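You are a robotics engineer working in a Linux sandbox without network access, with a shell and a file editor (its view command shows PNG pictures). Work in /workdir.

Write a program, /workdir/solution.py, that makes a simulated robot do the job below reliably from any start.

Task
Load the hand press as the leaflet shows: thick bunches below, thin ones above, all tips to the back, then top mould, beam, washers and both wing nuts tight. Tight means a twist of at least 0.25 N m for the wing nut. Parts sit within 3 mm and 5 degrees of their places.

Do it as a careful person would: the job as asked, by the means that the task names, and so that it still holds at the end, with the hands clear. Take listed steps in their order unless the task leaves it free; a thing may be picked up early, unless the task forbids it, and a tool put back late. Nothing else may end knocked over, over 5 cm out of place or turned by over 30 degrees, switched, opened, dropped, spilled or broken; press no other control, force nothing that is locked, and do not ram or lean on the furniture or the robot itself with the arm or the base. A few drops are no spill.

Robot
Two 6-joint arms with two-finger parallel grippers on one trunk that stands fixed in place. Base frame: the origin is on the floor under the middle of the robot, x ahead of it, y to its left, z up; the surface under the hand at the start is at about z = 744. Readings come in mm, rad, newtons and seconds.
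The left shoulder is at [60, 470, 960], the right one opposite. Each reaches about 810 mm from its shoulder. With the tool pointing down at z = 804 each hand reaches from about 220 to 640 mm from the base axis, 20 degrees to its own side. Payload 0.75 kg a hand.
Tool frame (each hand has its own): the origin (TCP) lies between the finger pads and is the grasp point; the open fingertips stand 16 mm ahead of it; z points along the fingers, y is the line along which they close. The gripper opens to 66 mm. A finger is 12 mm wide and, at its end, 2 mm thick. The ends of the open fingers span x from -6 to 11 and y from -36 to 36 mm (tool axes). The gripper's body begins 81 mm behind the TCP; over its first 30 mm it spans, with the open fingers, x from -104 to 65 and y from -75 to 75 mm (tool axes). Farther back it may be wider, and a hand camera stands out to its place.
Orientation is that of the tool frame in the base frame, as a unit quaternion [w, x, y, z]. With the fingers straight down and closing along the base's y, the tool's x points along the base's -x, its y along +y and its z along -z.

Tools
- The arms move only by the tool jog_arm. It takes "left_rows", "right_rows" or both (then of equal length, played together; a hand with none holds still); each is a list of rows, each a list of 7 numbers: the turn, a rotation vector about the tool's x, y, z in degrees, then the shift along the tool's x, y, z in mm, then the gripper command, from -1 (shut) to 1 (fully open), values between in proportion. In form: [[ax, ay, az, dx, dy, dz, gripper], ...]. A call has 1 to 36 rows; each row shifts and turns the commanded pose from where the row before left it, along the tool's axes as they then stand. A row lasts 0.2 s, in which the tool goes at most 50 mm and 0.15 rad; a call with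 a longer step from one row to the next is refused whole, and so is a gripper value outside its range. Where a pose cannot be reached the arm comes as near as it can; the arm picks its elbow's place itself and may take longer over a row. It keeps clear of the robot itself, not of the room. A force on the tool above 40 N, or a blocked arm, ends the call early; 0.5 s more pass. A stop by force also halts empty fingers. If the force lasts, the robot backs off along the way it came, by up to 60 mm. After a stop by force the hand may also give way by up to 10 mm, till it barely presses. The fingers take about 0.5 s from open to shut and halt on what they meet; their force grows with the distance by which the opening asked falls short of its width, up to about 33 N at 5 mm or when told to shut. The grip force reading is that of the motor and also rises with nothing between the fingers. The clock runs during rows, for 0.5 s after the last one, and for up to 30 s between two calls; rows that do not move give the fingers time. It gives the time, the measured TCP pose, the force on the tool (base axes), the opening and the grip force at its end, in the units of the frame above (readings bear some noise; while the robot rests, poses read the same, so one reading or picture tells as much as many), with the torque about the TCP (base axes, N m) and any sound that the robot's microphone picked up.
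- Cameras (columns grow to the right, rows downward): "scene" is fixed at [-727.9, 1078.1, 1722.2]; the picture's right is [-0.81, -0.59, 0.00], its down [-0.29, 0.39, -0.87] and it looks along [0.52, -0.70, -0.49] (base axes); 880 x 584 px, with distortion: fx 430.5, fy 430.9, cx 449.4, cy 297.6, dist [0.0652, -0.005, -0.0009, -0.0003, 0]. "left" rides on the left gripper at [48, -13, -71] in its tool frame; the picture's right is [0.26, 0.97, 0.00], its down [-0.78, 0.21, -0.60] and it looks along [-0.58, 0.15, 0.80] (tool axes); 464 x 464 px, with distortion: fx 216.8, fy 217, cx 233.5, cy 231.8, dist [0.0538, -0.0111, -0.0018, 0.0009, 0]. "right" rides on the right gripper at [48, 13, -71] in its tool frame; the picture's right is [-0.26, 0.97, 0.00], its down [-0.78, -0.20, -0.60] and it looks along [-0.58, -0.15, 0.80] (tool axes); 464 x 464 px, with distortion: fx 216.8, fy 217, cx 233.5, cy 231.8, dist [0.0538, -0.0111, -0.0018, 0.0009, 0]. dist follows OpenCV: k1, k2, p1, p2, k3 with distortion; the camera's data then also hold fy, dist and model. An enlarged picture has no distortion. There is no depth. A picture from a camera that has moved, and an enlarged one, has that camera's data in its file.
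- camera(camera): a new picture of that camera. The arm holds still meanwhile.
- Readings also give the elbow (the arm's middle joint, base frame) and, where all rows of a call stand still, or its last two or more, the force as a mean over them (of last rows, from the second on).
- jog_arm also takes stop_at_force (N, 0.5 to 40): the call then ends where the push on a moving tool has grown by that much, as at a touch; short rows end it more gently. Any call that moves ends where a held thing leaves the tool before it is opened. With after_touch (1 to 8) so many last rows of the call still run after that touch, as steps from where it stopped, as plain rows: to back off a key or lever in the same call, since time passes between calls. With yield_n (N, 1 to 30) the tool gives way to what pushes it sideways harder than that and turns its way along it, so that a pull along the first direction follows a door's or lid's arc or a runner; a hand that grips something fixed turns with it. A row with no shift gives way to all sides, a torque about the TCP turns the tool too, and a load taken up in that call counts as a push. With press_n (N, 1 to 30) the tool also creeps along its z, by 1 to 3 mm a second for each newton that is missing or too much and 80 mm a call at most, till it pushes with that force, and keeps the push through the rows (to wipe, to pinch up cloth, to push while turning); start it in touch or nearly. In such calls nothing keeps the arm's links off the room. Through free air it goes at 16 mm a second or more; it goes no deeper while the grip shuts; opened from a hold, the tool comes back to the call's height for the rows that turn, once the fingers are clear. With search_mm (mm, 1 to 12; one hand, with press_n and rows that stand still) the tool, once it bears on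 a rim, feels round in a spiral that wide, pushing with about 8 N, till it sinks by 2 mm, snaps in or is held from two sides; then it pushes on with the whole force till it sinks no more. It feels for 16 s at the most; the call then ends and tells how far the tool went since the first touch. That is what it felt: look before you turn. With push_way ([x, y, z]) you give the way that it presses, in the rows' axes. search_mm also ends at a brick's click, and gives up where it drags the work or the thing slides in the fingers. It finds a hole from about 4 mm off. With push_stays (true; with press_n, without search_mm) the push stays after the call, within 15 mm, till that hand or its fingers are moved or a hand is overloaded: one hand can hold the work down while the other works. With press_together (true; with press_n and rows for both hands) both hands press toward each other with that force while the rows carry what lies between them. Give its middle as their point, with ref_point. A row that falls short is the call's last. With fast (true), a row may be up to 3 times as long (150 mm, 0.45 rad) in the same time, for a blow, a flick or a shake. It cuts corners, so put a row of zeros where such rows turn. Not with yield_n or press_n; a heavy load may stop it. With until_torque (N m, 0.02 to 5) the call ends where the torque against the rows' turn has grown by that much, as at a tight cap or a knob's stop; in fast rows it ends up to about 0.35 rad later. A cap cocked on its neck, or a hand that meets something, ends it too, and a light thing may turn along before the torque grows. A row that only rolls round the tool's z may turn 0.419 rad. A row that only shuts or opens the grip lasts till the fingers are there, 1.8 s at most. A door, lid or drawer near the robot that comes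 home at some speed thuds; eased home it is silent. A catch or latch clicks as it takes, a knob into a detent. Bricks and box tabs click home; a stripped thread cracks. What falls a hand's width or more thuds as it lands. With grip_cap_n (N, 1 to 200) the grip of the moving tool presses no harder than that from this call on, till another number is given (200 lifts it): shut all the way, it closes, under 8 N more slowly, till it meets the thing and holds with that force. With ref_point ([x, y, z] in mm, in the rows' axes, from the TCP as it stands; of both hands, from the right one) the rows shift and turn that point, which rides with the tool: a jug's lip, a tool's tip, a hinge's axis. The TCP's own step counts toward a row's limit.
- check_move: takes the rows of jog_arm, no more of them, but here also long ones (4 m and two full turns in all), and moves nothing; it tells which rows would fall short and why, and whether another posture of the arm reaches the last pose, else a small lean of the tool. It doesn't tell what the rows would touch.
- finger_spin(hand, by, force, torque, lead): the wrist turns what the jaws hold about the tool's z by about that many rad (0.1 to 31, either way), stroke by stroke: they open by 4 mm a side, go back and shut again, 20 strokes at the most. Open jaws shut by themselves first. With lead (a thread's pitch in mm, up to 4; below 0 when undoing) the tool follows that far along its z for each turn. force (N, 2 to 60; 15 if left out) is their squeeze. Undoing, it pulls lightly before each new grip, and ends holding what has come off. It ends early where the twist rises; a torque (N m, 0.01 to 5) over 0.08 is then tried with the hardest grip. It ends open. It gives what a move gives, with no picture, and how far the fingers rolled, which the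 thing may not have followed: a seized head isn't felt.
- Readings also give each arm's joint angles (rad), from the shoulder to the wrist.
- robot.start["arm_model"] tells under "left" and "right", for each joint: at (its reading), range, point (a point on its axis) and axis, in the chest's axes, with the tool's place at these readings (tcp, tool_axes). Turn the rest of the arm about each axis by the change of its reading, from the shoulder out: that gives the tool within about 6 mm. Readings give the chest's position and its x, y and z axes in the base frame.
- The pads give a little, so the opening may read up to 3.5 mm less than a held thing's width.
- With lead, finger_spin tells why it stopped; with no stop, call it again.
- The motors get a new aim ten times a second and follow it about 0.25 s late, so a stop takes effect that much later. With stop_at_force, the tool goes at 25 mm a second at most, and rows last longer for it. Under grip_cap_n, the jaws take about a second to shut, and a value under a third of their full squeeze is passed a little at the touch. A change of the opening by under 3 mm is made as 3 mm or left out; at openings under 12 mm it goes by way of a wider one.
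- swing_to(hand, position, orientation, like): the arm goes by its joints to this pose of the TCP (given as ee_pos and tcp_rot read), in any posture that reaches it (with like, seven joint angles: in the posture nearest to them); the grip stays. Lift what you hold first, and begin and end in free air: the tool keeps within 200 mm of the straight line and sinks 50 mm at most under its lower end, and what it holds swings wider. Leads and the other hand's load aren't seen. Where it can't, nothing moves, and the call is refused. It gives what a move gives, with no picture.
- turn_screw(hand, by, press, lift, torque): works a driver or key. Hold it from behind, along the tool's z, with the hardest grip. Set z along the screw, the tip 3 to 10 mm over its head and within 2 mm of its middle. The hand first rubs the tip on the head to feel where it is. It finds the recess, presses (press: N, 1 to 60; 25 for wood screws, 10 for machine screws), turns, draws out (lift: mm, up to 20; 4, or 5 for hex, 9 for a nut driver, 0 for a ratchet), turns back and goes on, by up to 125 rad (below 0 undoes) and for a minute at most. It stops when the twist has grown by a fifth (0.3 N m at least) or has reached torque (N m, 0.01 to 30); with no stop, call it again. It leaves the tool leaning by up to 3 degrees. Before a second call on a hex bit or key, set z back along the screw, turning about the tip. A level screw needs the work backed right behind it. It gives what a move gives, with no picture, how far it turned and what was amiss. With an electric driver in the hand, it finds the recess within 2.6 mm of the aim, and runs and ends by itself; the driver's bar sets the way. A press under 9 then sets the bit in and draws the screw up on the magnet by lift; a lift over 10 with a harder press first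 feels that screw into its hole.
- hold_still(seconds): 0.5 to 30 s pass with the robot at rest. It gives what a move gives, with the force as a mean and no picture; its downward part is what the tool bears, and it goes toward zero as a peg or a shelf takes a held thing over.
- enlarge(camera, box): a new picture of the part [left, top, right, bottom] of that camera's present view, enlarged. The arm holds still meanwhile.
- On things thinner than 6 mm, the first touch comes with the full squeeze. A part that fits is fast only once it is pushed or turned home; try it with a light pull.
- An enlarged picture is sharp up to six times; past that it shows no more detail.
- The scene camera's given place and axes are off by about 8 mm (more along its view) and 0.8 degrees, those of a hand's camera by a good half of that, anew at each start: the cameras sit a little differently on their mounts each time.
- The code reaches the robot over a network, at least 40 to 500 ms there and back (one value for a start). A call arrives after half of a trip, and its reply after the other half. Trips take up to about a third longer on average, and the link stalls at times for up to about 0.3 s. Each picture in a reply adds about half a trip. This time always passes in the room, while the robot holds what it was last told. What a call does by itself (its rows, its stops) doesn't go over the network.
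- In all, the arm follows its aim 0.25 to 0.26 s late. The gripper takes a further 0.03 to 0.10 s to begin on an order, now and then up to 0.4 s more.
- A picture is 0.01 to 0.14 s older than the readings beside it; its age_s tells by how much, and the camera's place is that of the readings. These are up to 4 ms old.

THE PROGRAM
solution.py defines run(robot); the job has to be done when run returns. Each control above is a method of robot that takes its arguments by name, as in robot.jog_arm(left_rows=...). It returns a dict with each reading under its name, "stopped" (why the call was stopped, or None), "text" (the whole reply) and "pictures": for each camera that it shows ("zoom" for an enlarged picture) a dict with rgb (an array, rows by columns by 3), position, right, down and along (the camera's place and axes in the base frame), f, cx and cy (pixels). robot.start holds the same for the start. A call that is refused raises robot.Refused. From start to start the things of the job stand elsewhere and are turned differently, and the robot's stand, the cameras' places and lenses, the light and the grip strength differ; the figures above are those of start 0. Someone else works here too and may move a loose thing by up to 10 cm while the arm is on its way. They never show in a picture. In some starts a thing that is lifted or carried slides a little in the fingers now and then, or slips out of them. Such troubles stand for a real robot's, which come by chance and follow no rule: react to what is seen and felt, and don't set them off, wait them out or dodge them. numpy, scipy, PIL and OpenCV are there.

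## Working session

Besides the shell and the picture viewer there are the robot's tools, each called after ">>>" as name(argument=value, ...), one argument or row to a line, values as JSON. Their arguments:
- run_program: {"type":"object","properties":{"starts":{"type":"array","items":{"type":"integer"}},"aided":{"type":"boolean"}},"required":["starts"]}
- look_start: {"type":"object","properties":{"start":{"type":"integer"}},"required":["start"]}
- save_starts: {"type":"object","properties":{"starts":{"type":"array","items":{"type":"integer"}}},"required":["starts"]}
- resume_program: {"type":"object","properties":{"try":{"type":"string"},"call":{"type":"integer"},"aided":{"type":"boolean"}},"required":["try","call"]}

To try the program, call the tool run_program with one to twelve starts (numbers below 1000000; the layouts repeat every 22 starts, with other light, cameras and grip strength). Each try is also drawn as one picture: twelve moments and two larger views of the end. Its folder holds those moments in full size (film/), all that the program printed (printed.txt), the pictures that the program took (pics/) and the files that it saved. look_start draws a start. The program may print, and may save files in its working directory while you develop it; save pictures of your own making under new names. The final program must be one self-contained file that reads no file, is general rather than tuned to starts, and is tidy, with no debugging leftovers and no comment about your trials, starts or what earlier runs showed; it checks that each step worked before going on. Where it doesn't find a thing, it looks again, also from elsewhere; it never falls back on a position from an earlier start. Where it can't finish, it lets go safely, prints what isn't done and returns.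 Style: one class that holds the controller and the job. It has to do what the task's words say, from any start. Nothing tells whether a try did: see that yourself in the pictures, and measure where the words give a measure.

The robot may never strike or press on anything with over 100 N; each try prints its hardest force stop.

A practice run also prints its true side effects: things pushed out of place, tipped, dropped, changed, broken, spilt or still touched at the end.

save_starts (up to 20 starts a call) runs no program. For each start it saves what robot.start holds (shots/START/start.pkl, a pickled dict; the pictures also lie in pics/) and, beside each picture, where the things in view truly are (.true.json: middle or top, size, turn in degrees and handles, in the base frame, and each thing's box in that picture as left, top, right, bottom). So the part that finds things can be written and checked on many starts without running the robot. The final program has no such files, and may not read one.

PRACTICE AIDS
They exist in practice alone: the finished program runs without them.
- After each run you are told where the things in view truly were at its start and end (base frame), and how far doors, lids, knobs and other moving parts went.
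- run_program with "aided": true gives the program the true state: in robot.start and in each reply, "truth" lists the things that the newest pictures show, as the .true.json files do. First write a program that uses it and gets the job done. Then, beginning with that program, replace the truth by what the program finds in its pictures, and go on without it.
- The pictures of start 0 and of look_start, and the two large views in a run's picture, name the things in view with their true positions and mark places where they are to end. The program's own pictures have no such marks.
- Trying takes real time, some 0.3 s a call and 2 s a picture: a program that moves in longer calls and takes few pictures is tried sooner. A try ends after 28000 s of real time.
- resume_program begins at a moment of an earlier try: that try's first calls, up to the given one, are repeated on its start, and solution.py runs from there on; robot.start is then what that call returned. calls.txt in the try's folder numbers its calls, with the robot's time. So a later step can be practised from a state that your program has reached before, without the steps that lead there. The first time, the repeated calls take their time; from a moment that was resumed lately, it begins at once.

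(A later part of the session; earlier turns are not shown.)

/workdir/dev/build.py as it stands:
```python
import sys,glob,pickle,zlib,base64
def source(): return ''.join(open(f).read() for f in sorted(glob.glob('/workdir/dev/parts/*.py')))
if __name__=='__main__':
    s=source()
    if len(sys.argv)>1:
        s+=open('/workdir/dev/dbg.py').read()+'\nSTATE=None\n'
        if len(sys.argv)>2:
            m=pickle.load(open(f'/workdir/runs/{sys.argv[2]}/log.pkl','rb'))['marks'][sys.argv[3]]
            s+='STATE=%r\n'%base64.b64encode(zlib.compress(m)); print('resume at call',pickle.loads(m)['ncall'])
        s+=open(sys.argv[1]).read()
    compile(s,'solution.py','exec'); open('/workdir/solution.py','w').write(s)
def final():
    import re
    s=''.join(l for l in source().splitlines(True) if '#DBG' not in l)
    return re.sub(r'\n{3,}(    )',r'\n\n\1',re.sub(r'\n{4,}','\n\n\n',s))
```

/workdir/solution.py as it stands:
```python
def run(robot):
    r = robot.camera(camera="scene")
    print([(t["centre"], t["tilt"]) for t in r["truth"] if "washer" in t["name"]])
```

>>> resume_program(
  try="056_start79",
  call=796,
)

```text
start 79: the program ran to its end; ended at 2205 s after 165 calls; force stops 0; side effects: none; picture: runs/060_start79/film.png
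truly, at the start (base frame, mm): middle mould middle [340.0, 139.0, 752.0], turned -80.0 degrees; top mould middle [656.0, 517.0, 756.0], turned 179.0 degrees; press beam middle [396.0, 503.0, 749.0], turned -79.0 degrees; thick bunch middle [625.0, -141.0, 757.0], turned -5.0 degrees; thick bunch middle [622.0, -177.0, 757.0], turned -5.0 degrees; thick bunch middle [619.0, -213.0, 757.0], turned 175.0 degrees; thick bunch middle [620.0, -377.0, 754.0], turned 92.0 degrees; thick bunch middle [613.0, -284.0, 757.0], turned -5.0 degrees; thick bunch middle [463.0, -388.0, 749.0], turned -162.0 degrees; thin bunch middle [381.0, -101.0, 755.0], turned 179.0 degrees; thin bunch middle [380.0, -137.0, 755.0], turned -1.0 degrees; thin bunch middle [380.0, -173.0, 755.0], turned -1.0 degrees; thin bunch middle [379.0, -209.0, 755.0], turned 179.0 degrees; thin bunch middle [378.0, -245.0, 755.0], turned -1.0 degrees; thin bunch middle [306.0, -342.0, 747.0], turned 157.0 degrees; press washer middle [302.0, 463.0, 756.0], turned -88.0 degrees
truly, at the end (base frame, mm): middle mould middle [542.0, 142.0, 788.0], turned -85.0 degrees; top mould middle [542.0, 143.0, 818.0], turned -85.0 degrees; press beam middle [544.0, 143.0, 845.0], turned 96.0 degrees; press washer middle [645.0, 8.0, 748.0], turned -73.0 degrees; press washer middle [531.0, 273.0, 856.0], turned 119.0 degrees; wing nut middle [531.0, 272.0, 870.0], turned 168.0 degrees; wing nut middle [222.0, 535.0, 751.0], turned -72.0 degrees; thin bunch board middle [379.0, -190.0, 746.0], turned -91.0 degrees; wing nut board middle [300.0, 503.0, 749.0], turned -88.0 degrees; thick bunch board middle [618.0, -230.0, 746.0], turned -95.0 degrees
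                                      ^^^^^^^^^^^^^^^^^^^^^^^^
SystemError: cap
```

```bash
cd /workdir/dev; W=110 ./lg 060_start79 "^\[" | head -24
```

```text
[800] inspect washer 0.92 85 [1.81 -1.06 11.82] 45.2
[800] plan right 57.84 True [9.1 0 8.25] [555.5 13.6 867 68.2 736.2 -282]
[805] hover 0.89 17 [-0.09 -0.17 -0.53] [7.11 -36.73]
[812] at grasp [2.87 -0.23 6.48 0.01 -0.01 -0.01]
[813] shut 0.0 25.9
[813] TROUBLE the fingers missed the washer
[822] inspect washer 0.33 12 [0.37 -2.29 4.34] 46.18
[828] inspect washer 0.55 51 [1.97 2.59 12.93] 46.49
[864] inspect washer 0.55 52 [4.76 2.13 4.91] 45.53
[901] inspect washer 0.31 9 [-0.48 2.76 11.99] 45.74
[901] TROUBLE the washer is nowhere to be seen
[907] inspect washer 0.33 10 [2.87 -1.72 6.51] 48.15
[914] inspect washer 0.4 28 [-0.98 -1.25 0.21] 41.87
[952] inspect washer 0.4 28 [-1.05 -1.51 0.49] 42.24
[961] Traceback (most recent call last):
```

```bash
cd /workdir/dev; python3 build.py t16.py; wc -l ../solution.py parts/*; cat t16.py; cat tr; cat parts/90_job*
```

```text
  2318 ../solution.py
    91 parts/00_head.py
   144 parts/05_util.py
   268 parts/07_shapes.py
   272 parts/10_arm.py
    86 parts/20_view.py
   120 parts/30_calib.py
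   138 parts/40_fit.py
   185 parts/45_find.py
   190 parts/50_plan.py
    56 parts/60_survey.py
   129 parts/70_grasp.py
   277 parts/75_handle.py
   165 parts/80_screw.py
   135 parts/90_job.py
  4574 total
LAST=99
def run(robot): session(robot,Dbg.run)
#!/bin/bash
# tr run : troubles in brief (first N)
/workdir/dev/lg $1 "^\[" | awk '/MARK/{m=$3} /inspect/{k=$3 $4} /TROUBLE/{t=$0; sub(/.*TROUBLE /,"",t); sub(/stopped in row /,"r",t); sub(/ \(.*hand\): /," ",t); sub(/the held thing left the tool/,"SLIP",t); printf "%s %s after %s: %s; ", $1, substr(k,1,7), last, t; if(++n>='${N:-8}') exit} !/STOPPED|TROUBLE/{last=$2} END{print ""}'

    # ------------------------------------------------------------------ the job

    def advance(self, thing, goal):
        """Makes one move that brings a thing towards a pose, and tells whether it has got there."""
        move = self.plan(thing, goal)
        hand, near = (move.pick.hand, move.pick.over) if move else (self.nearer_hand(thing.middle), None)
        self.park(OTHER[hand])
        views = self.inspect(hand, thing, near)
        threaded = self.threaded(thing)
        if threaded and (thing.kind == "wing nut" or thing.kind == "washer" and thing.pose[2, 3] < goal[2, 3] + 2):
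            return True
        if not (move := self.plan(thing, goal)):
            raise Trouble(f"no hand can bring the {thing.kind} to its place")
        self.say('plan', move.pick.hand, move.cost, move.put.goal, move.pick.hold.pose[:3, 3], show(thing.pose))  #DBG
        way = move.pick
        self.park(OTHER[way.hand])
        self.grasp(thing, way, views)
        if threaded:
            way.pose = level(thing.pose, goal[2, 3])
            self.watch(way.hand)
            self.slide_down(way)
            self.release(way)
            return True
        if not way.hold.lifts:
            way.pose = self.tow(way.hand, 100) @ self.arms[way.hand].hold
            self.release(way)
            return False
        self.heave(way)
        self.put(move.put)
        return move.put.goal

    def check_seat(self, thing):
        """Makes sure with both cameras that a thing which has been let go sits where it was meant to."""
        shape, meant = thing.shape, thing.pose
        views = [self.zoom(hand, apply(meant, shape.skin), 14) for hand in HANDS]
        fit = self.refit(thing, views, spread=leeway(THREADED if thing.kind in LAYERS else shape.loose, meant))
        miss = apply(fit.pose, shape.skin) - apply(meant, shape.skin)
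        self.say('SEAT', thing.kind, fit.share, fit.met, miss[:, 2].max(), mm(gap(meant, fit.pose) @ leeway(1, self.press.pose)))  #DBG
        if not self.convincing(thing, fit, 0.2, 0.5) or max(miss[:, 2].max(), norm(miss.mean(0)[:2])) > TOLERANCE:
            thing.pose = fit.pose
            raise Trouble(f"the {thing.kind} is not in its place")
        if thing.kind not in BUNCHES:
            thing.pose = level(fit.pose, meant[2, 3])

    def next_thing(self, kind):
        """The topmost thing of a kind that is still to be loaded. Looks round if none is known."""
        loose = [thing for thing in self.of_kind(kind) if not thing.done]
        if not loose:
            fits = self.find_small(Thing(kind, None), self.look_round(), self.bench_grid(2), 1)
            if not fits:
                raise Trouble(f"a {kind} is nowhere to be seen")
            loose = [Thing(kind, fits[0].pose)]
            self.things += loose
        return max(loose, key=lambda thing: thing.middle[2])

    def load(self, thing, goal):
        """Brings a thing to its place in the press."""
        if not any(self.advance(thing, goal) for _ in range(5)):
            raise Trouble(f"the {thing.kind} does not get to its place")
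        if thing.kind == "wing nut":
            self.run_down(thing, 5)
        else:
            self.check_seat(thing)
        thing.done = True

    def check_washer(self, goal):
        """Makes sure that the washer under a nut's place still lies flat, and loads it anew if not."""
        washer = min(self.of_kind("washer"), key=lambda thing: norm(thing.middle - goal[:3, 3]))
        self.insist(self.load, washer, level(goal, washer.pose[2, 3]))

    def run_down(self, nut, slack):
        if not self.screw(nut, slack):
            raise Trouble("the wing nut does not go down its rod")

    def tighten(self):
        """Runs both nuts down, tightens both, and then the first again, as the second may have drawn the beam down.

        Neither goes down before both are on: a touch on one end of the beam would flick up a bare washer at the other.
        """
        first, second = self.of_kind("wing nut")
        for nut in (first, second):
            self.insist(self.run_down, nut, 0.6)
        self.mark('20')  #DBG
        tight = {nut for nut in (first, second, first) if self.insist(self.screw, nut)}
        self.say('SLACK', self.slack(first), self.slack(second))  #DBG
        if len(tight) < 2:
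            raise Trouble("a wing nut cannot be felt to be tight")

    def withdraw(self):
        for hand in HANDS:
            self.park(hand)

    def insist(self, step, *arguments):
        """Does a step with free hands, and does it anew where it goes wrong."""
        self.mishaps = []
        for attempts_left in range(PATIENCE, -1, -1):
            try:
                for hand in HANDS:
                    self.let_go(hand)
                return step(*arguments)
            except FAILURES as trouble:
                self.say('TROUBLE', trouble)  #DBG
                self.mishaps += [self.tool(hand) for hand in HANDS]
                if not attempts_left:
                    raise trouble

    def run(self):
        """Does the leaflet's steps in their order, or as many of them as it can."""
        to_do = [(kind, frame((x, 0, height))) for kind, places, height in STEPS for x in places]
        to_do = to_do[max(0, sum(t.done for t in self.things) - 1):]  #DBG
        try:
            self.things or (  #DBG
            self.take_stock(self.insist(self.look_round))
            , self.mark('0'))  #DBG
            while to_do:
                kind, place = to_do[0]
                if kind == "wing nut":
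                    self.check_washer(self.press.pose @ place)
                self.insist(self.load, self.insist(self.next_thing, kind), self.press.pose @ place)
                to_do.pop(0)
                self.mark(str(19 - len(to_do)))  #DBG
            self.tighten()
            print("The press is loaded and both wing nuts are tight.")
        except FAILURES as trouble:
            undone = "".join(f"loading {count} x {kind}, " for kind, count in Counter(k for k, _ in to_do).items())
            print(f"Stopped: {trouble}. Not done: {undone}tightening the wing nuts.")
        try:
            self.insist(self.withdraw)
        except FAILURES as trouble:
            print(f"The hands are not clear: {trouble}.")


def run(robot):
    PressLoader(robot).run()
```

>>> run_program(
  starts=[80,81,82,83,84,85,86,87,88,89,90,91],
)

```text
start 80: the program ran to its end; ended at 3357 s after 1359 calls; force stops 6, the hardest at 40 N; side effects: none; picture: runs/061_start80/film.png
truly, at the start (base frame, mm): middle mould middle [380.0, 169.0, 746.0], turned -99.0 degrees; top mould middle [641.0, 492.0, 750.0], turned 73.0 degrees; press beam middle [493.0, 510.0, 743.0], turned -93.0 degrees; thick bunch middle [591.0, -62.0, 753.0], turned 27.0 degrees; thick bunch middle [462.0, -392.0, 744.0], turned 88.0 degrees; thick bunch middle [549.0, -185.0, 752.0], turned 174.0 degrees; thick bunch middle [518.0, -365.0, 746.0], turned 73.0 degrees; thick bunch middle [365.0, -44.0, 744.0], turned 178.0 degrees; thick bunch middle [679.0, -368.0, 744.0], turned -87.0 degrees; thin bunch middle [345.0, -109.0, 749.0], turned 180.0 degrees; thin bunch middle [345.0, -145.0, 749.0], turned 0.0 degrees; thin bunch middle [345.0, -181.0, 749.0], turned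 0.0 degrees; thin bunch middle [345.0, -217.0, 749.0], turned 180.0 degrees; thin bunch middle [345.0, -253.0, 749.0], turned 0.0 degrees; thin bunch middle [334.0, -305.0, 750.0], turned -158.0 degrees; press washer middle [399.0, 453.0, 751.0], turned -96.0 degrees
truly, at the end (base frame, mm): middle mould middle [593.0, 129.0, 782.0], turned -96.0 degrees; top mould middle [593.0, 129.0, 812.0], turned -96.0 degrees; press beam middle [594.0, 130.0, 839.0], turned 83.0 degrees; press washer middle [608.0, 259.0, 850.0], turned 17.0 degrees; press washer middle [579.0, 0.0, 851.0], turned -77.0 degrees; wing nut middle [609.0, 259.0, 864.0], turned 166.0 degrees; wing nut middle [579.0, -1.0, 864.0], turned 170.0 degrees; wing nut board middle [403.0, 492.0, 743.0], turned -96.0 degrees; thin bunch board middle [345.0, -198.0, 740.0], turned -90.0 degrees
The press is loaded and both wing nuts are tight.

start 81: the program ran to its end; ended at 3312 s after 1439 calls; force stops 7, the hardest at 40 N; side effects: none; picture: runs/061_start81/film.png
truly, at the start (base frame, mm): middle mould middle [366.0, 146.0, 746.0], turned -89.0 degrees; top mould middle [505.0, 508.0, 750.0], turned -83.0 degrees; press beam middle [388.0, 496.0, 743.0], turned 96.0 degrees; thick bunch middle [652.0, -111.0, 751.0], turned 4.0 degrees; thick bunch middle [654.0, -147.0, 751.0], turned 4.0 degrees; thick bunch middle [570.0, -25.0, 743.0], turned 169.0 degrees; thick bunch middle [659.0, -219.0, 751.0], turned 4.0 degrees; thick bunch middle [725.0, -309.0, 751.0], turned 99.0 degrees; thick bunch middle [548.0, -387.0, 743.0], turned 32.0 degrees; thin bunch middle [404.0, -85.0, 749.0], turned -176.0 degrees; thin bunch middle [406.0, -121.0, 749.0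], turned 4.0 degrees; thin bunch middle [408.0, -156.0, 749.0], turned 4.0 degrees; thin bunch middle [303.0, -157.0, 741.0], turned 99.0 degrees; thin bunch middle [413.0, -228.0, 749.0], turned 4.0 degrees; thin bunch middle [420.0, -360.0, 741.0], turned -76.0 degrees; press washer middle [320.0, 439.0, 750.0], turned -81.0 degrees
truly, at the end (base frame, mm): middle mould middle [557.0, 161.0, 782.0], turned -85.0 degrees; top mould middle [557.0, 161.0, 812.0], turned -85.0 degrees; press beam middle [557.0, 161.0, 839.0], turned -86.0 degrees; press washer middle [569.0, 30.0, 850.0], turned 116.0 degrees; press washer middle [547.0, 292.0, 850.0], turned 54.0 degrees; wing nut middle [568.0, 31.0, 863.0], turned 12.0 degrees; wing nut middle [546.0, 292.0, 863.0], turned 68.0 degrees; wing nut board middle [313.0, 478.0, 743.0], turned -81.0 degrees; thin bunch board middle [409.0, -175.0, 739.0], turned -86.0 degrees
The press is loaded and both wing nuts are tight.

start 82: the program ran to its end; ended at 2530 s after 1010 calls; force stops 0; side effects: none; picture: runs/061_start82/film.png
truly, at the start (base frame, mm): middle mould middle [362.0, -25.0, 760.0], turned -87.0 degrees; top mould middle [550.0, 333.0, 764.0], turned 94.0 degrees; press beam middle [406.0, 369.0, 757.0], turned -95.0 degrees; thick bunch middle [513.0, -234.0, 765.0], turned 6.0 degrees; thick bunch middle [698.0, -248.0, 757.0], turned -91.0 degrees; thick bunch middle [521.0, -305.0, 765.0], turned -174.0 degrees; thick bunch middle [628.0, -488.0, 757.0], turned 20.0 degrees; thick bunch middle [528.0, -377.0, 765.0], turned 6.0 degrees; thick bunch middle [532.0, -412.0, 765.0], turned -174.0 degrees; thin bunch middle [353.0, -252.0, 763.0], turned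 -179.0 degrees; thin bunch middle [248.0, -240.0, 755.0], turned -88.0 degrees; thin bunch middle [353.0, -324.0, 763.0], turned 1.0 degrees; thin bunch middle [354.0, -360.0, 763.0], turned -179.0 degrees; thin bunch middle [393.0, -551.0, 755.0], turned 27.0 degrees; thin bunch middle [354.0, -432.0, 763.0], turned 1.0 degrees; press washer middle [288.0, 286.0, 764.0], turned -87.0 degrees
truly, at the end (base frame, mm): middle mould middle [533.0, -2.0, 796.0], turned -87.0 degrees; top mould middle [533.0, -2.0, 826.0], turned -87.0 degrees; press beam middle [533.0, -1.0, 853.0], turned -87.0 degrees; press washer middle [527.0, 130.0, 864.0], turned 23.0 degrees; press washer middle [541.0, -132.0, 864.0], turned -149.0 degrees; wing nut middle [527.0, 130.0, 878.0], turned 18.0 degrees; wing nut middle [541.0, -132.0, 878.0], turned 156.0 degrees; thin bunch board middle [353.0, -342.0, 754.0], turned -89.0 degrees; wing nut board middle [285.0, 326.0, 757.0], turned -87.0 degrees; thick bunch board middle [523.0, -324.0, 754.0], turned -84.0 degrees; green-banded sampler cigar middle [286.0, 851.0, 764.0], turned -177.0 degrees
The press is loaded and both wing nuts are tight.

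start 83: the program ran to its end; ended at 2490 s after 901 calls; force stops 1, the hardest at 40 N; side effects: none; picture: runs/061_start83/film.png
truly, at the start (base frame, mm): middle mould middle [366.0, 75.0, 752.0], turned -88.0 degrees; top mould middle [695.0, 492.0, 756.0], turned 81.0 degrees; press beam middle [534.0, 452.0, 749.0], turned -97.0 degrees; thick bunch middle [518.0, -169.0, 757.0], turned 0.0 degrees; thick bunch middle [518.0, -205.0, 757.0], turned 0.0 degrees; thick bunch middle [638.0, -101.0, 749.0], turned -101.0 degrees; thick bunch middle [312.0, -443.0, 749.0], turned -147.0 degrees; thick bunch middle [584.0, -482.0, 749.0], turned 49.0 degrees; thick bunch middle [518.0, -349.0, 757.0], turned 180.0 degrees; thin bunch middle [354.0, -165.0, 755.0], turned 177.0 degrees; thin bunch middle [352.0, -201.0, 755.0], turned -3.0 degrees; thin bunch middle [349.0, -237.0, 755.0], turned -3.0 degrees; thin bunch middle [233.0, -355.0, 747.0], turned -90.0 degrees; thin bunch middle [345.0, -309.0, 755.0], turned -3.0 degrees; thin bunch middle [343.0, -345.0, 755.0], turned -3.0 degrees; press washer middle [321.0, 357.0, 756.0], turned -94.0 degrees
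truly, at the end (base frame, mm): middle mould middle [554.0, 52.0, 788.0], turned -93.0 degrees; top mould middle [556.0, 52.0, 832.0], turned -93.0 degrees; press beam middle [534.0, 452.0, 749.0], turned -97.0 degrees; thin bunch middle [556.0, 105.0, 800.0], turned -3.0 degrees; thin bunch middle [559.0, 140.0, 800.0], turned -3.0 degrees; press washer middle [321.0, 357.0, 756.0], turned -94.0 degrees; press washer middle [317.0, 302.0, 756.0], turned -94.0 degrees; wing nut middle [431.0, 478.0, 751.0], turned 6.0 degrees; wing nut middle [411.0, 562.0, 751.0], turned -114.0 degrees; wing nut board middle [323.0, 397.0, 749.0], turned -94.0 degrees; thin bunch board middle [349.0, -254.0, 745.0], turned -93.0 degrees; thick bunch board middle [518.0, -259.0, 746.0], turned -90.0 degrees
Stopped: stopped in row 17 (left hand): the force on the tool passed its limit at 40 N (the readings are from after the stop); the commanded pose is now the measured one. Not done: loading 1 x top mould, loading 1 x beam, loading 2 x washer, loading 2 x wing nut, tightening the wing nuts.

start 84: the program ran to its end; ended at 3808 s after 1487 calls; force stops 11, the hardest at 40 N; side effects: none; picture: runs/061_start84/film.png
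truly, at the start (base frame, mm): middle mould middle [430.0, 39.0, 757.0], turned -92.0 degrees; top mould middle [651.0, 472.0, 761.0], turned 94.0 degrees; press beam middle [517.0, 408.0, 754.0], turned -89.0 degrees; thick bunch middle [604.0, -210.0, 762.0], turned -2.0 degrees; thick bunch middle [671.0, -170.0, 754.0], turned -2.0 degrees; thick bunch middle [602.0, -282.0, 762.0], turned 178.0 degrees; thick bunch middle [743.0, -455.0, 754.0], turned -44.0 degrees; thick bunch middle [600.0, -354.0, 762.0], turned -2.0 degrees; thick bunch middle [599.0, -390.0, 762.0], turned 178.0 degrees; thin bunch middle [424.0, -205.0, 760.0], turned 178.0 degrees; thin bunch middle [423.0, -241.0, 760.0], turned -2.0 degrees; thin bunch middle [439.0, -162.0, 752.0], turned 172.0 degrees; thin bunch middle [421.0, -313.0, 760.0], turned 178.0 degrees; thin bunch middle [447.0, -488.0, 752.0], turned -53.0 degrees; thin bunch middle [330.0, -451.0, 752.0], turned -99.0 degrees; press washer middle [415.0, 382.0, 761.0], turned -91.0 degrees
truly, at the end (base frame, mm): middle mould middle [620.0, 34.0, 793.0], turned -92.0 degrees; top mould middle [619.0, 34.0, 823.0], turned -92.0 degrees; press beam middle [620.0, 33.0, 850.0], turned -91.0 degrees; press washer middle [624.0, 165.0, 861.0], turned -170.0 degrees; wing nut middle [624.0, 165.0, 875.0], turned -14.0 degrees; wing nut middle [617.0, -97.0, 875.0], turned 7.0 degrees; wing nut board middle [415.0, 422.0, 754.0], turned -91.0 degrees; thin bunch board middle [421.0, -298.0, 751.0], turned -91.0 degrees; thick bunch board middle [601.0, -300.0, 751.0], turned -92.0 degrees
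The press is loaded and both wing nuts are tight.

start 85: the program ran to its end; ended at 3254 s after 1169 calls; force stops 3, the hardest at 40 N; side effects: none; picture: runs/061_start85/film.png
truly, at the start (base frame, mm): middle mould middle [375.0, 23.0, 743.0], turned -83.0 degrees; top mould middle [636.0, 417.0, 747.0], turned -154.0 degrees; press beam middle [405.0, 398.0, 740.0], turned -96.0 degrees; thick bunch middle [552.0, -198.0, 748.0], turned 0.0 degrees; thick bunch middle [552.0, -234.0, 748.0], turned 0.0 degrees; thick bunch middle [440.0, -440.0, 740.0], turned 9.0 degrees; thick bunch middle [389.0, -532.0, 740.0], turned 24.0 degrees; thick bunch middle [545.0, -376.0, 748.0], turned -89.0 degrees; thick bunch middle [714.0, -408.0, 740.0], turned -29.0 degrees; thin bunch middle [374.0, -216.0, 746.0], turned -179.0 degrees; thin bunch middle [375.0, -252.0, 746.0], turned 1.0 degrees; thin bunch middle [275.0, -397.0, 738.0], turned 89.0 degrees; thin bunch middle [376.0, -324.0, 746.0], turned -179.0 degrees; thin bunch middle [377.0, -360.0, 746.0], turned 1.0 degrees; thin bunch middle [378.0, -396.0, 746.0], turned 1.0 degrees; press washer middle [319.0, 304.0, 747.0], turned -88.0 degrees
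truly, at the end (base frame, mm): middle mould middle [557.0, 33.0, 779.0], turned -88.0 degrees; top mould middle [557.0, 33.0, 809.0], turned -88.0 degrees; press beam middle [557.0, 34.0, 836.0], turned -89.0 degrees; press washer middle [554.0, 165.0, 847.0], turned 170.0 degrees; press washer middle [560.0, -97.0, 847.0], turned 52.0 degrees; wing nut middle [554.0, 165.0, 861.0], turned 35.0 degrees; wing nut middle [561.0, -97.0, 861.0], turned 44.0 degrees; wing nut board middle [317.0, 344.0, 740.0], turned -88.0 degrees; thin bunch board middle [376.0, -306.0, 737.0], turned -88.0 degrees; thick bunch board middle [552.0, -287.0, 737.0], turned -90.0 degrees
The press is loaded and both wing nuts are tight.

start 86: the program ran to its end; ended at 3418 s after 1368 calls; force stops 1, the hardest at 40 N; side effects: none; picture: runs/061_start86/film.png
truly, at the start (base frame, mm): middle mould middle [362.0, -64.0, 755.0], turned -91.0 degrees; top mould middle [614.0, 371.0, 759.0], turned -80.0 degrees; press beam middle [453.0, 365.0, 752.0], turned -87.0 degrees; thick bunch middle [602.0, -288.0, 760.0], turned -6.0 degrees; thick bunch middle [598.0, -324.0, 760.0], turned -6.0 degrees; thick bunch middle [594.0, -360.0, 760.0], turned 174.0 degrees; thick bunch middle [591.0, -396.0, 760.0], turned -6.0 degrees; thick bunch middle [445.0, -175.0, 753.0], turned 88.0 degrees; thick bunch middle [583.0, -467.0, 760.0], turned 174.0 degrees; thin bunch middle [675.0, -552.0, 750.0], turned -32.0 degrees; thin bunch middle [616.0, -233.0, 750.0], turned 0.0 degrees; thin bunch middle [399.0, -352.0, 758.0], turned -7.0 degrees; thin bunch middle [395.0, -388.0, 758.0], turned 173.0 degrees; thin bunch middle [393.0, -535.0, 750.0],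 turned 176.0 degrees; thin bunch middle [386.0, -459.0, 758.0], turned -7.0 degrees; press washer middle [354.0, 270.0, 759.0], turned -91.0 degrees
truly, at the end (base frame, mm): middle mould middle [575.0, -36.0, 791.0], turned -91.0 degrees; top mould middle [575.0, -37.0, 821.0], turned -91.0 degrees; press beam middle [576.0, -35.0, 848.0], turned -92.0 degrees; press washer middle [579.0, 95.0, 859.0], turned -163.0 degrees; wing nut middle [580.0, 95.0, 873.0], turned -77.0 degrees; wing nut middle [573.0, -167.0, 873.0], turned -105.0 degrees; thin bunch board middle [397.0, -369.0, 749.0], turned -97.0 degrees; wing nut board middle [356.0, 310.0, 752.0], turned -92.0 degrees; thick bunch board middle [592.0, -379.0, 749.0], turned -96.0 degrees; green-banded sampler cigar middle [398.0, 834.0, 759.0], turned 179.0 degrees
The press is loaded and both wing nuts are tight.

start 87: the program ran to its end; ended at 2585 s after 1015 calls; force stops 2, the hardest at 51 N; side effects: none; picture: runs/061_start87/film.png
truly, at the start (base frame, mm): middle mould middle [348.0, -42.0, 754.0], turned -94.0 degrees; top mould middle [644.0, 355.0, 758.0], turned 59.0 degrees; press beam middle [429.0, 316.0, 751.0], turned -97.0 degrees; thick bunch middle [511.0, -299.0, 759.0], turned -4.0 degrees; thick bunch middle [596.0, -449.0, 756.0], turned -40.0 degrees; thick bunch middle [506.0, -371.0, 759.0], turned 176.0 degrees; thick bunch middle [564.0, -256.0, 751.0], turned 177.0 degrees; thick bunch middle [521.0, -553.0, 751.0], turned 168.0 degrees; thick bunch middle [361.0, -397.0, 760.0], turned 175.0 degrees; thin bunch middle [331.0, -287.0, 757.0], turned 176.0 degrees; thin bunch middle [329.0, -323.0, 757.0], turned -4.0 degrees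; thin bunch middle [327.0, -359.0, 757.0], turned -4.0 degrees; thin bunch middle [421.0, -579.0, 749.0], turned -86.0 degrees; thin bunch middle [268.0, -506.0, 754.0], turned -76.0 degrees; thin bunch middle [228.0, -340.0, 749.0], turned 96.0 degrees; press washer middle [351.0, 322.0, 759.0], turned -93.0 degrees
truly, at the end (base frame, mm): middle mould middle [536.0, -55.0, 790.0], turned -94.0 degrees; top mould middle [536.0, -56.0, 820.0], turned -94.0 degrees; press beam middle [537.0, -55.0, 847.0], turned -94.0 degrees; press washer middle [546.0, 76.0, 858.0], turned -59.0 degrees; wing nut middle [528.0, -186.0, 872.0], turned 23.0 degrees; wing nut middle [546.0, 76.0, 872.0], turned -43.0 degrees; thin bunch board middle [325.0, -377.0, 748.0], turned -94.0 degrees; wing nut board middle [352.0, 362.0, 751.0], turned -94.0 degrees; thick bunch board middle [505.0, -389.0, 748.0], turned -94.0 degrees; green-banded sampler cigar middle [395.0, 821.0, 758.0], turned 176.0 degrees
The press is loaded and both wing nuts are tight.

start 88: the program ran to its end; ended at 3686 s after 1341 calls; force stops 1, the hardest at 40 N; side effects: none; picture: runs/061_start88/film.png
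truly, at the start (base frame, mm): middle mould middle [436.0, 110.0, 759.0], turned -85.0 degrees; top mould middle [639.0, 539.0, 763.0], turned 154.0 degrees; press beam middle [426.0, 524.0, 756.0], turned -84.0 degrees; thick bunch middle [613.0, -119.0, 764.0], turned 4.0 degrees; thick bunch middle [615.0, -155.0, 764.0], turned 4.0 degrees; thick bunch middle [517.0, -421.0, 756.0], turned -53.0 degrees; thick bunch middle [631.0, -416.0, 756.0], turned -88.0 degrees; thick bunch middle [708.0, -217.0, 761.0], turned -28.0 degrees; thick bunch middle [734.0, -312.0, 760.0], turned 2.0 degrees; thin bunch middle [643.0, -55.0, 754.0], turned 3.0 degrees; thin bunch middle [436.0, -166.0, 762.0], turned 4.0 degrees; thin bunch middle [332.0, -258.0, 754.0], turned -92.0 degrees; thin bunch middle [441.0, -238.0, 762.0], turned -176.0 degrees; thin bunch middle [389.0, -428.0, 754.0], turned -83.0 degrees; thin bunch middle [445.0, -310.0, 762.0], turned 4.0 degrees; press washer middle [358.0, 411.0, 763.0], turned -86.0 degrees
truly, at the end (base frame, mm): middle mould middle [606.0, 127.0, 795.0], turned -86.0 degrees; top mould middle [606.0, 127.0, 825.0], turned -86.0 degrees; press beam middle [606.0, 127.0, 852.0], turned 94.0 degrees; press washer middle [599.0, 257.0, 863.0], turned 164.0 degrees; press washer middle [615.0, -4.0, 863.0], turned 174.0 degrees; wing nut middle [599.0, 257.0, 876.0], turned 13.0 degrees; wing nut middle [616.0, -4.0, 876.0], turned -38.0 degrees; wing nut board middle [355.0, 455.0, 756.0], turned -86.0 degrees; thin bunch board middle [439.0, -220.0, 752.0], turned -86.0 degrees
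The press is loaded and both wing nuts are tight.

start 89: the program ran to its end; ended at 1697 s after 744 calls; force stops 0; side effects: none; picture: runs/061_start89/film.png
truly, at the start (base frame, mm): middle mould middle [374.0, 61.0, 748.0], turned -91.0 degrees; top mould middle [644.0, 465.0, 752.0], turned 96.0 degrees; press beam middle [461.0, 433.0, 745.0], turned -91.0 degrees; thick bunch middle [599.0, -142.0, 745.0], turned 4.0 degrees; thick bunch middle [550.0, -229.0, 753.0], turned -4.0 degrees; thick bunch middle [548.0, -265.0, 753.0], turned 176.0 degrees; thick bunch middle [627.0, -468.0, 745.0], turned 155.0 degrees; thick bunch middle [543.0, -337.0, 753.0], turned -4.0 degrees; thick bunch middle [247.0, -346.0, 745.0], turned -107.0 degrees; thin bunch middle [356.0, -144.0, 743.0], turned 177.0 degrees; thin bunch middle [332.0, -216.0, 751.0], turned -8.0 degrees; thin bunch middle [418.0, -454.0, 743.0], turned 24.0 degrees; thin bunch middle [366.0, -290.0, 751.0], turned 176.0 degrees; thin bunch middle [363.0, -326.0, 751.0], turned -4.0 degrees; thin bunch middle [361.0, -362.0, 751.0], turned -4.0 degrees; press washer middle [368.0, 381.0, 752.0], turned -93.0 degrees
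truly, at the end (base frame, mm): middle mould middle [576.0, 50.0, 784.0], turned -94.0 degrees; top mould middle [577.0, 50.0, 814.0], turned -94.0 degrees; press beam middle [577.0, 50.0, 841.0], turned -93.0 degrees; press washer middle [709.0, -11.0, 736.0], turned -63.0 degrees; press washer middle [585.0, 182.0, 852.0], turned -9.0 degrees; wing nut middle [602.0, 268.0, 747.0], turned -169.0 degrees; wing nut middle [305.0, 510.0, 747.0], turned 98.0 degrees; wing nut board middle [370.0, 421.0, 745.0], turned -93.0 degrees; thin bunch board middle [367.0, -272.0, 741.0], turned -94.0 degrees; thick bunch board middle [547.0, -284.0, 742.0], turned -94.0 degrees
Stopped: no hand can bring the washer to its place. Not done: loading 1 x washer, loading 2 x wing nut, tightening the wing nuts.

start 90: the program ran to its end; ended at 3186 s after 1309 calls; force stops 12, the hardest at 40 N; side effects: none; picture: runs/061_start90/film.png
truly, at the start (base frame, mm): middle mould middle [390.0, 78.0, 752.0], turned -101.0 degrees; top mould middle [699.0, 461.0, 756.0], turned -180.0 degrees; press beam middle [469.0, 449.0, 749.0], turned -83.0 degrees; thick bunch middle [590.0, -102.0, 749.0], turned -169.0 degrees; thick bunch middle [571.0, -178.0, 757.0], turned -2.0 degrees; thick bunch middle [570.0, -214.0, 757.0], turned 178.0 degrees; thick bunch middle [414.0, -209.0, 758.0], turned -2.0 degrees; thick bunch middle [568.0, -286.0, 757.0], turned -2.0 degrees; thick bunch middle [566.0, -322.0, 757.0], turned 178.0 degrees; thin bunch middle [392.0, -136.0, 755.0], turned 178.0 degrees; thin bunch middle [391.0, -172.0, 755.0], turned -2.0 degrees; thin bunch middle [397.0, -422.0, 747.0], turned 165.0 degrees; thin bunch middle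 [280.0, -343.0, 747.0], turned -93.0 degrees; thin bunch middle [388.0, -280.0, 755.0], turned -2.0 degrees; thin bunch middle [386.0, -316.0, 755.0], turned -2.0 degrees; press washer middle [370.0, 410.0, 757.0], turned -92.0 degrees
truly, at the end (base frame, mm): middle mould middle [589.0, 102.0, 788.0], turned -92.0 degrees; top mould middle [589.0, 103.0, 818.0], turned -92.0 degrees; press beam middle [589.0, 103.0, 845.0], turned -92.0 degrees; press washer middle [594.0, 234.0, 856.0], turned 115.0 degrees; press washer middle [585.0, -28.0, 856.0], turned 171.0 degrees; wing nut middle [594.0, 233.0, 870.0], turned 24.0 degrees; wing nut middle [586.0, -28.0, 870.0], turned 94.0 degrees; wing nut board middle [370.0, 450.0, 749.0], turned -92.0 degrees; thin bunch board middle [389.0, -229.0, 746.0], turned -92.0 degrees; thick bunch board middle [569.0, -232.0, 746.0], turned -92.0 degrees
The press is loaded and both wing nuts are tight.

start 91: the program ran to its end; ended at 3725 s after 1570 calls; force stops 7, the hardest at 40 N; side effects: none; picture: runs/061_start91/film.png
truly, at the start (base frame, mm): middle mould middle [388.0, 60.0, 753.0], turned -102.0 degrees; top mould middle [631.0, 360.0, 757.0], turned 82.0 degrees; press beam middle [510.0, 431.0, 750.0], turned -106.0 degrees; thick bunch middle [579.0, -242.0, 758.0], turned 177.0 degrees; thick bunch middle [500.0, -268.0, 758.0], turned -13.0 degrees; thick bunch middle [529.0, -521.0, 750.0], turned 20.0 degrees; thick bunch middle [484.0, -339.0, 758.0], turned -13.0 degrees; thick bunch middle [312.0, -469.0, 750.0], turned -25.0 degrees; thick bunch middle [469.0, -409.0, 758.0], turned 167.0 degrees; thin bunch middle [337.0, -184.0, 756.0], turned 172.0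 degrees; thin bunch middle [229.0, -178.0, 748.0], turned 87.0 degrees; thin bunch middle [327.0, -255.0, 756.0], turned -8.0 degrees; thin bunch middle [535.0, -187.0, 748.0], turned -12.0 degrees; thin bunch middle [318.0, -326.0, 756.0], turned -8.0 degrees; thin bunch middle [192.0, -338.0, 748.0], turned -97.0 degrees; press washer middle [411.0, 347.0, 757.0], turned -103.0 degrees
truly, at the end (base frame, mm): middle mould middle [571.0, 3.0, 789.0], turned -102.0 degrees; top mould middle [570.0, 4.0, 819.0], turned -103.0 degrees; press beam middle [570.0, 5.0, 846.0], turned 77.0 degrees; press washer middle [599.0, 132.0, 857.0], turned 127.0 degrees; wing nut middle [599.0, 132.0, 870.0], turned -102.0 degrees; wing nut middle [542.0, -124.0, 871.0], turned -9.0 degrees; wing nut board middle [420.0, 386.0, 750.0], turned -103.0 degrees; thick bunch board middle [488.0, -321.0, 747.0], turned -102.0 degrees; thin bunch board middle [325.0, -274.0, 747.0], turned -98.0 degrees
The press is loaded and both wing nuts are tight.
```

```bash
cd /workdir/dev; cat lg lr; ./lg 061_start83 | awk '/MARK 7/{f=1} f' | cut -c1-220 | grep -v "^$" | tail -90
```

```text
#!/bin/bash
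# lg run [grep pattern] : compact log
grep -E "${2:-.}" /workdir/runs/$1/log.txt | grep -v "stops so far" | sed -E 's/ +/ /g; s/\[ /[/g; s/ \]/]/g; s/\. / /g; s/\.\]/]/g; s/ [0-9]+s\]/]/; s/-0 /0 /g; s/ \(the readings.*//; s/; the commanded.*//; s/the force on the tool passed its limit//' | cut -c1-${W:-150}
#!/bin/bash
/workdir/dev/lg $1 | awk -F'[][]' "\$2>=$2 && \$2<=$3"
[749] shaken
[749] at put 0 [1.7 -1 13 59.2 -34.5 -42.8] [64.52 -3.51]
[753] SEAT top mould 0.96 182 24.45 [-0.1 0.7 13.2 -11.7 73.5 -1.2]
[753] TROUBLE the top mould is not in its place
[760] inspect top mould 0.93 290 [-0.52 -0.3 1.13] 50.12
[760] plan left 57.51 True [0 -21.28 37.17] [549.9 61.9 814.8 -92.5 9.9 -76.6]
[764] hover 0.93 50 [-0.63 -0.14 -0.78] [-62.44 4.24]
[767] at grasp [-1.09 0.13 -0.82 0 0 -0]
[768] shut 25.8 33.3
[770] lower 59.5 [2.2 -1 76 39.1 -40.6 -12.7] [-3.5, -1.3, 9.3]
[771] shaken
[772] lower 59.5 [2.5 -1 75.5 45.3 -43.1 -20.9] [-5.1, -0.2, 9.7]
[773] shaken
[774] lower 59.5 [2.5 -1 74.7 47.3 -42.7 -23.6] [-2.1, -0.4, 7.8]
[775] shaken
[776] lower 59.5 [2.2 -1.2 73.8 40.1 -42.5 -23.1] [-3.6, 1.6, 8.2]
[778] shaken
[779] lower 59.5 [3.2 -1 74.4 31.2 -42 -16.8] [-7.0, 8.5, 8.1]
[781] shaken
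[781] at put 0 [2.9 -0.9 11.8 51.5 -43.2 -30] [-65.12 3.09]
[785] SEAT top mould 0.87 180 24.89 [0.1 -0.1 13.3 -13.6 75.4 -2.7]
[785] TROUBLE the top mould is not in its place
[792] inspect top mould 0.97 278 [-0.35 -0.54 1.47] 47.06
[792] plan left 71.59 True [-85 -0.42 39.84] [549.4 61.2 815.3 -92.6 12 -76.3]
[795] hover 0.95 63 [1.64 0.27 -0.87] [-33.86 4.5]
[797] at grasp [-1.01 -0.36 0.6 0 0 -0]
[798] shut 25.8 32.5
[800] lower 59.5 [0.3 -2.4 81.6 3.3 -26.3 -23.1] [-3.3, -0.1, 10.0]
[801] shaken
[802] lower 59.5 [2.1 -1.9 77.7 -10.5 -24.2 -10.7] [-13.2, 9.3, 15.2]
[803] shaken
[804] lower 59.5 [3.4 -1.7 76.8 -16.1 -26 -5.7] [-13.1, 10.2, 11.8]
[805] shaken
[806] lower 59.5 [5.6 -1.8 75.1 -17.7 -26.3 -1] [-3.0, 2.6, 13.2]
[807] shaken
[808] lower 59.5 [6.1 -1.5 74.3 -19 -27.4 2.6] [1.6, 0.8, 7.5]
[810] shaken
[810] at put 0 [6.8 -1.6 12.5 -27 -23.3 7.3] [-36.39 -1.49]
[814] SEAT top mould 0.96 203 25.43 [-0.3 -1.1 13.9 -17.1 74.9 4]
[814] TROUBLE the top mould is not in its place
[821] inspect top mould 0.96 300 [-0.37 -0.13 0.64] 50.56
[821] plan left 63.31 True [0 -31.78 34.68] [548.6 61.6 815 -92.4 16.5 -77.6]
[824] hover 0.95 102 [0.47 -0.17 -0.29] [33.9 -4.21]
[826] at grasp [-0.1 -0.22 0.37 0 0 -0]
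[827] shut 25.8 33.6
[829] lower 59.5 [1.3 -2.9 76.4 4.2 -20.2 -28.9] [8.7, -12.4, -0.8]
[830] shaken
[831] lower 59.5 [2.6 -2.9 76.2 3 -25.5 -28.4] [-9.5, 10.8, 10.5]
[832] shaken
[833] lower 59.5 [3 -2.8 76.1 2.6 -27.7 -25.9] [-14.6, 16.8, 10.5]
[834] shaken
[835] lower 59.5 [3 -2.7 76 2.3 -27.8 -25] [-12.1, 12.6, 9.5]
[837] shaken
[838] lower 59.5 [2.9 -2.8 75.7 4.2 -26.8 -28.3] [-8.3, 9.6, 9.3]
[840] shaken
[840] at put 0 [2.9 -3 13.3 11.5 -32.6 -41.7] [36.82 -0.77]
[844] SEAT top mould 0.98 211 24.77 [0 0.9 13.7 -1 74 -4.2]
[844] TROUBLE the top mould is not in its place
[851] inspect top mould 0.97 285 [-0.27 -0.09 1.11] 57.49
[851] plan left 73.08 True [-85 -6.27 33.56] [549.4 61.5 815.3 -92.7 2.1 -73.6]
[854] hover 0.99 67 [-0.97 1.01 -1.17] [41.69 -3.96]
[857] at grasp [-0.82 -0.4 -0.2 0 0 -0]
[858] shut 25.8 33.1
[860] lower 59.5 [3.8 -2 75.2 -1.5 -30.1 3.3] [-6.9, 2.0, 16.9]
[861] shaken
[862] lower 59.5 [4.7 -1.9 74.8 -5.6 -27.4 5.9] [-7.6, 3.3, 14.0]
[863] shaken
[864] lower 59.5 [5.1 -2 75 -11.4 -30.1 6.5] [-3.0, 0.0, 13.1]
[865] shaken
[866] lower 59.5 [5.5 -2 75 -13.1 -29.4 5.9] [-6.0, 6.4, 11.8]
[867] shaken
[868] lower 59.5 [7.2 -2.3 75.3 -16.9 -30.7 5.2] [4.0, -1.9, 10.5]
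[869] shaken
[869] at put 0 [9.1 -1.8 13.6 -21.5 -30.9 11.4] [43.81 1.16]
[873] SEAT top mould 0.95 205 24.84 [-0.7 -0.7 13.2 -10.1 76.4 -2.2]
[873] TROUBLE the top mould is not in its place
[880] inspect top mould 0.94 288 [0.32 -0.87 1.61] 50.49
[880] plan left 70.99 True [0 -25.91 39.58] [548.7 61.8 815.3 -92.9 7.1 -77.1]
[884] hover 0.98 85 [-0.44 -0.14 -1.23] [-41.56 4.16]
[886] at grasp [-0.64 0.53 -0.89 0 0 -0]
[887] shut 25.8 33.0
[889] lower 59.5 [1.6 -1.9 75.7 13.2 -21.9 -23.8] [4.9, -10.6, 0.7]
[890] shaken
[891] lower 59.5 [3.1 -2.3 74.6 13.4 -28.2 -23.6] [-3.9, 3.9, 11.6]
[892] shaken
[893] lower 59.5 [3.8 -2.1 74.4 19.2 -31.9 -33.1] [-5.1, 3.3, 10.9]
[894] shaken
[895] lower 59.5 [4.3 -2.2 74.3 20.7 -32.1 -31.8] [-2.3, 3.3, 10.7]
[896] STOPPED stopped in row 17 (left hand):  at 40 N
[896] TROUBLE stopped in row 17 (left hand):  at 40 N
```

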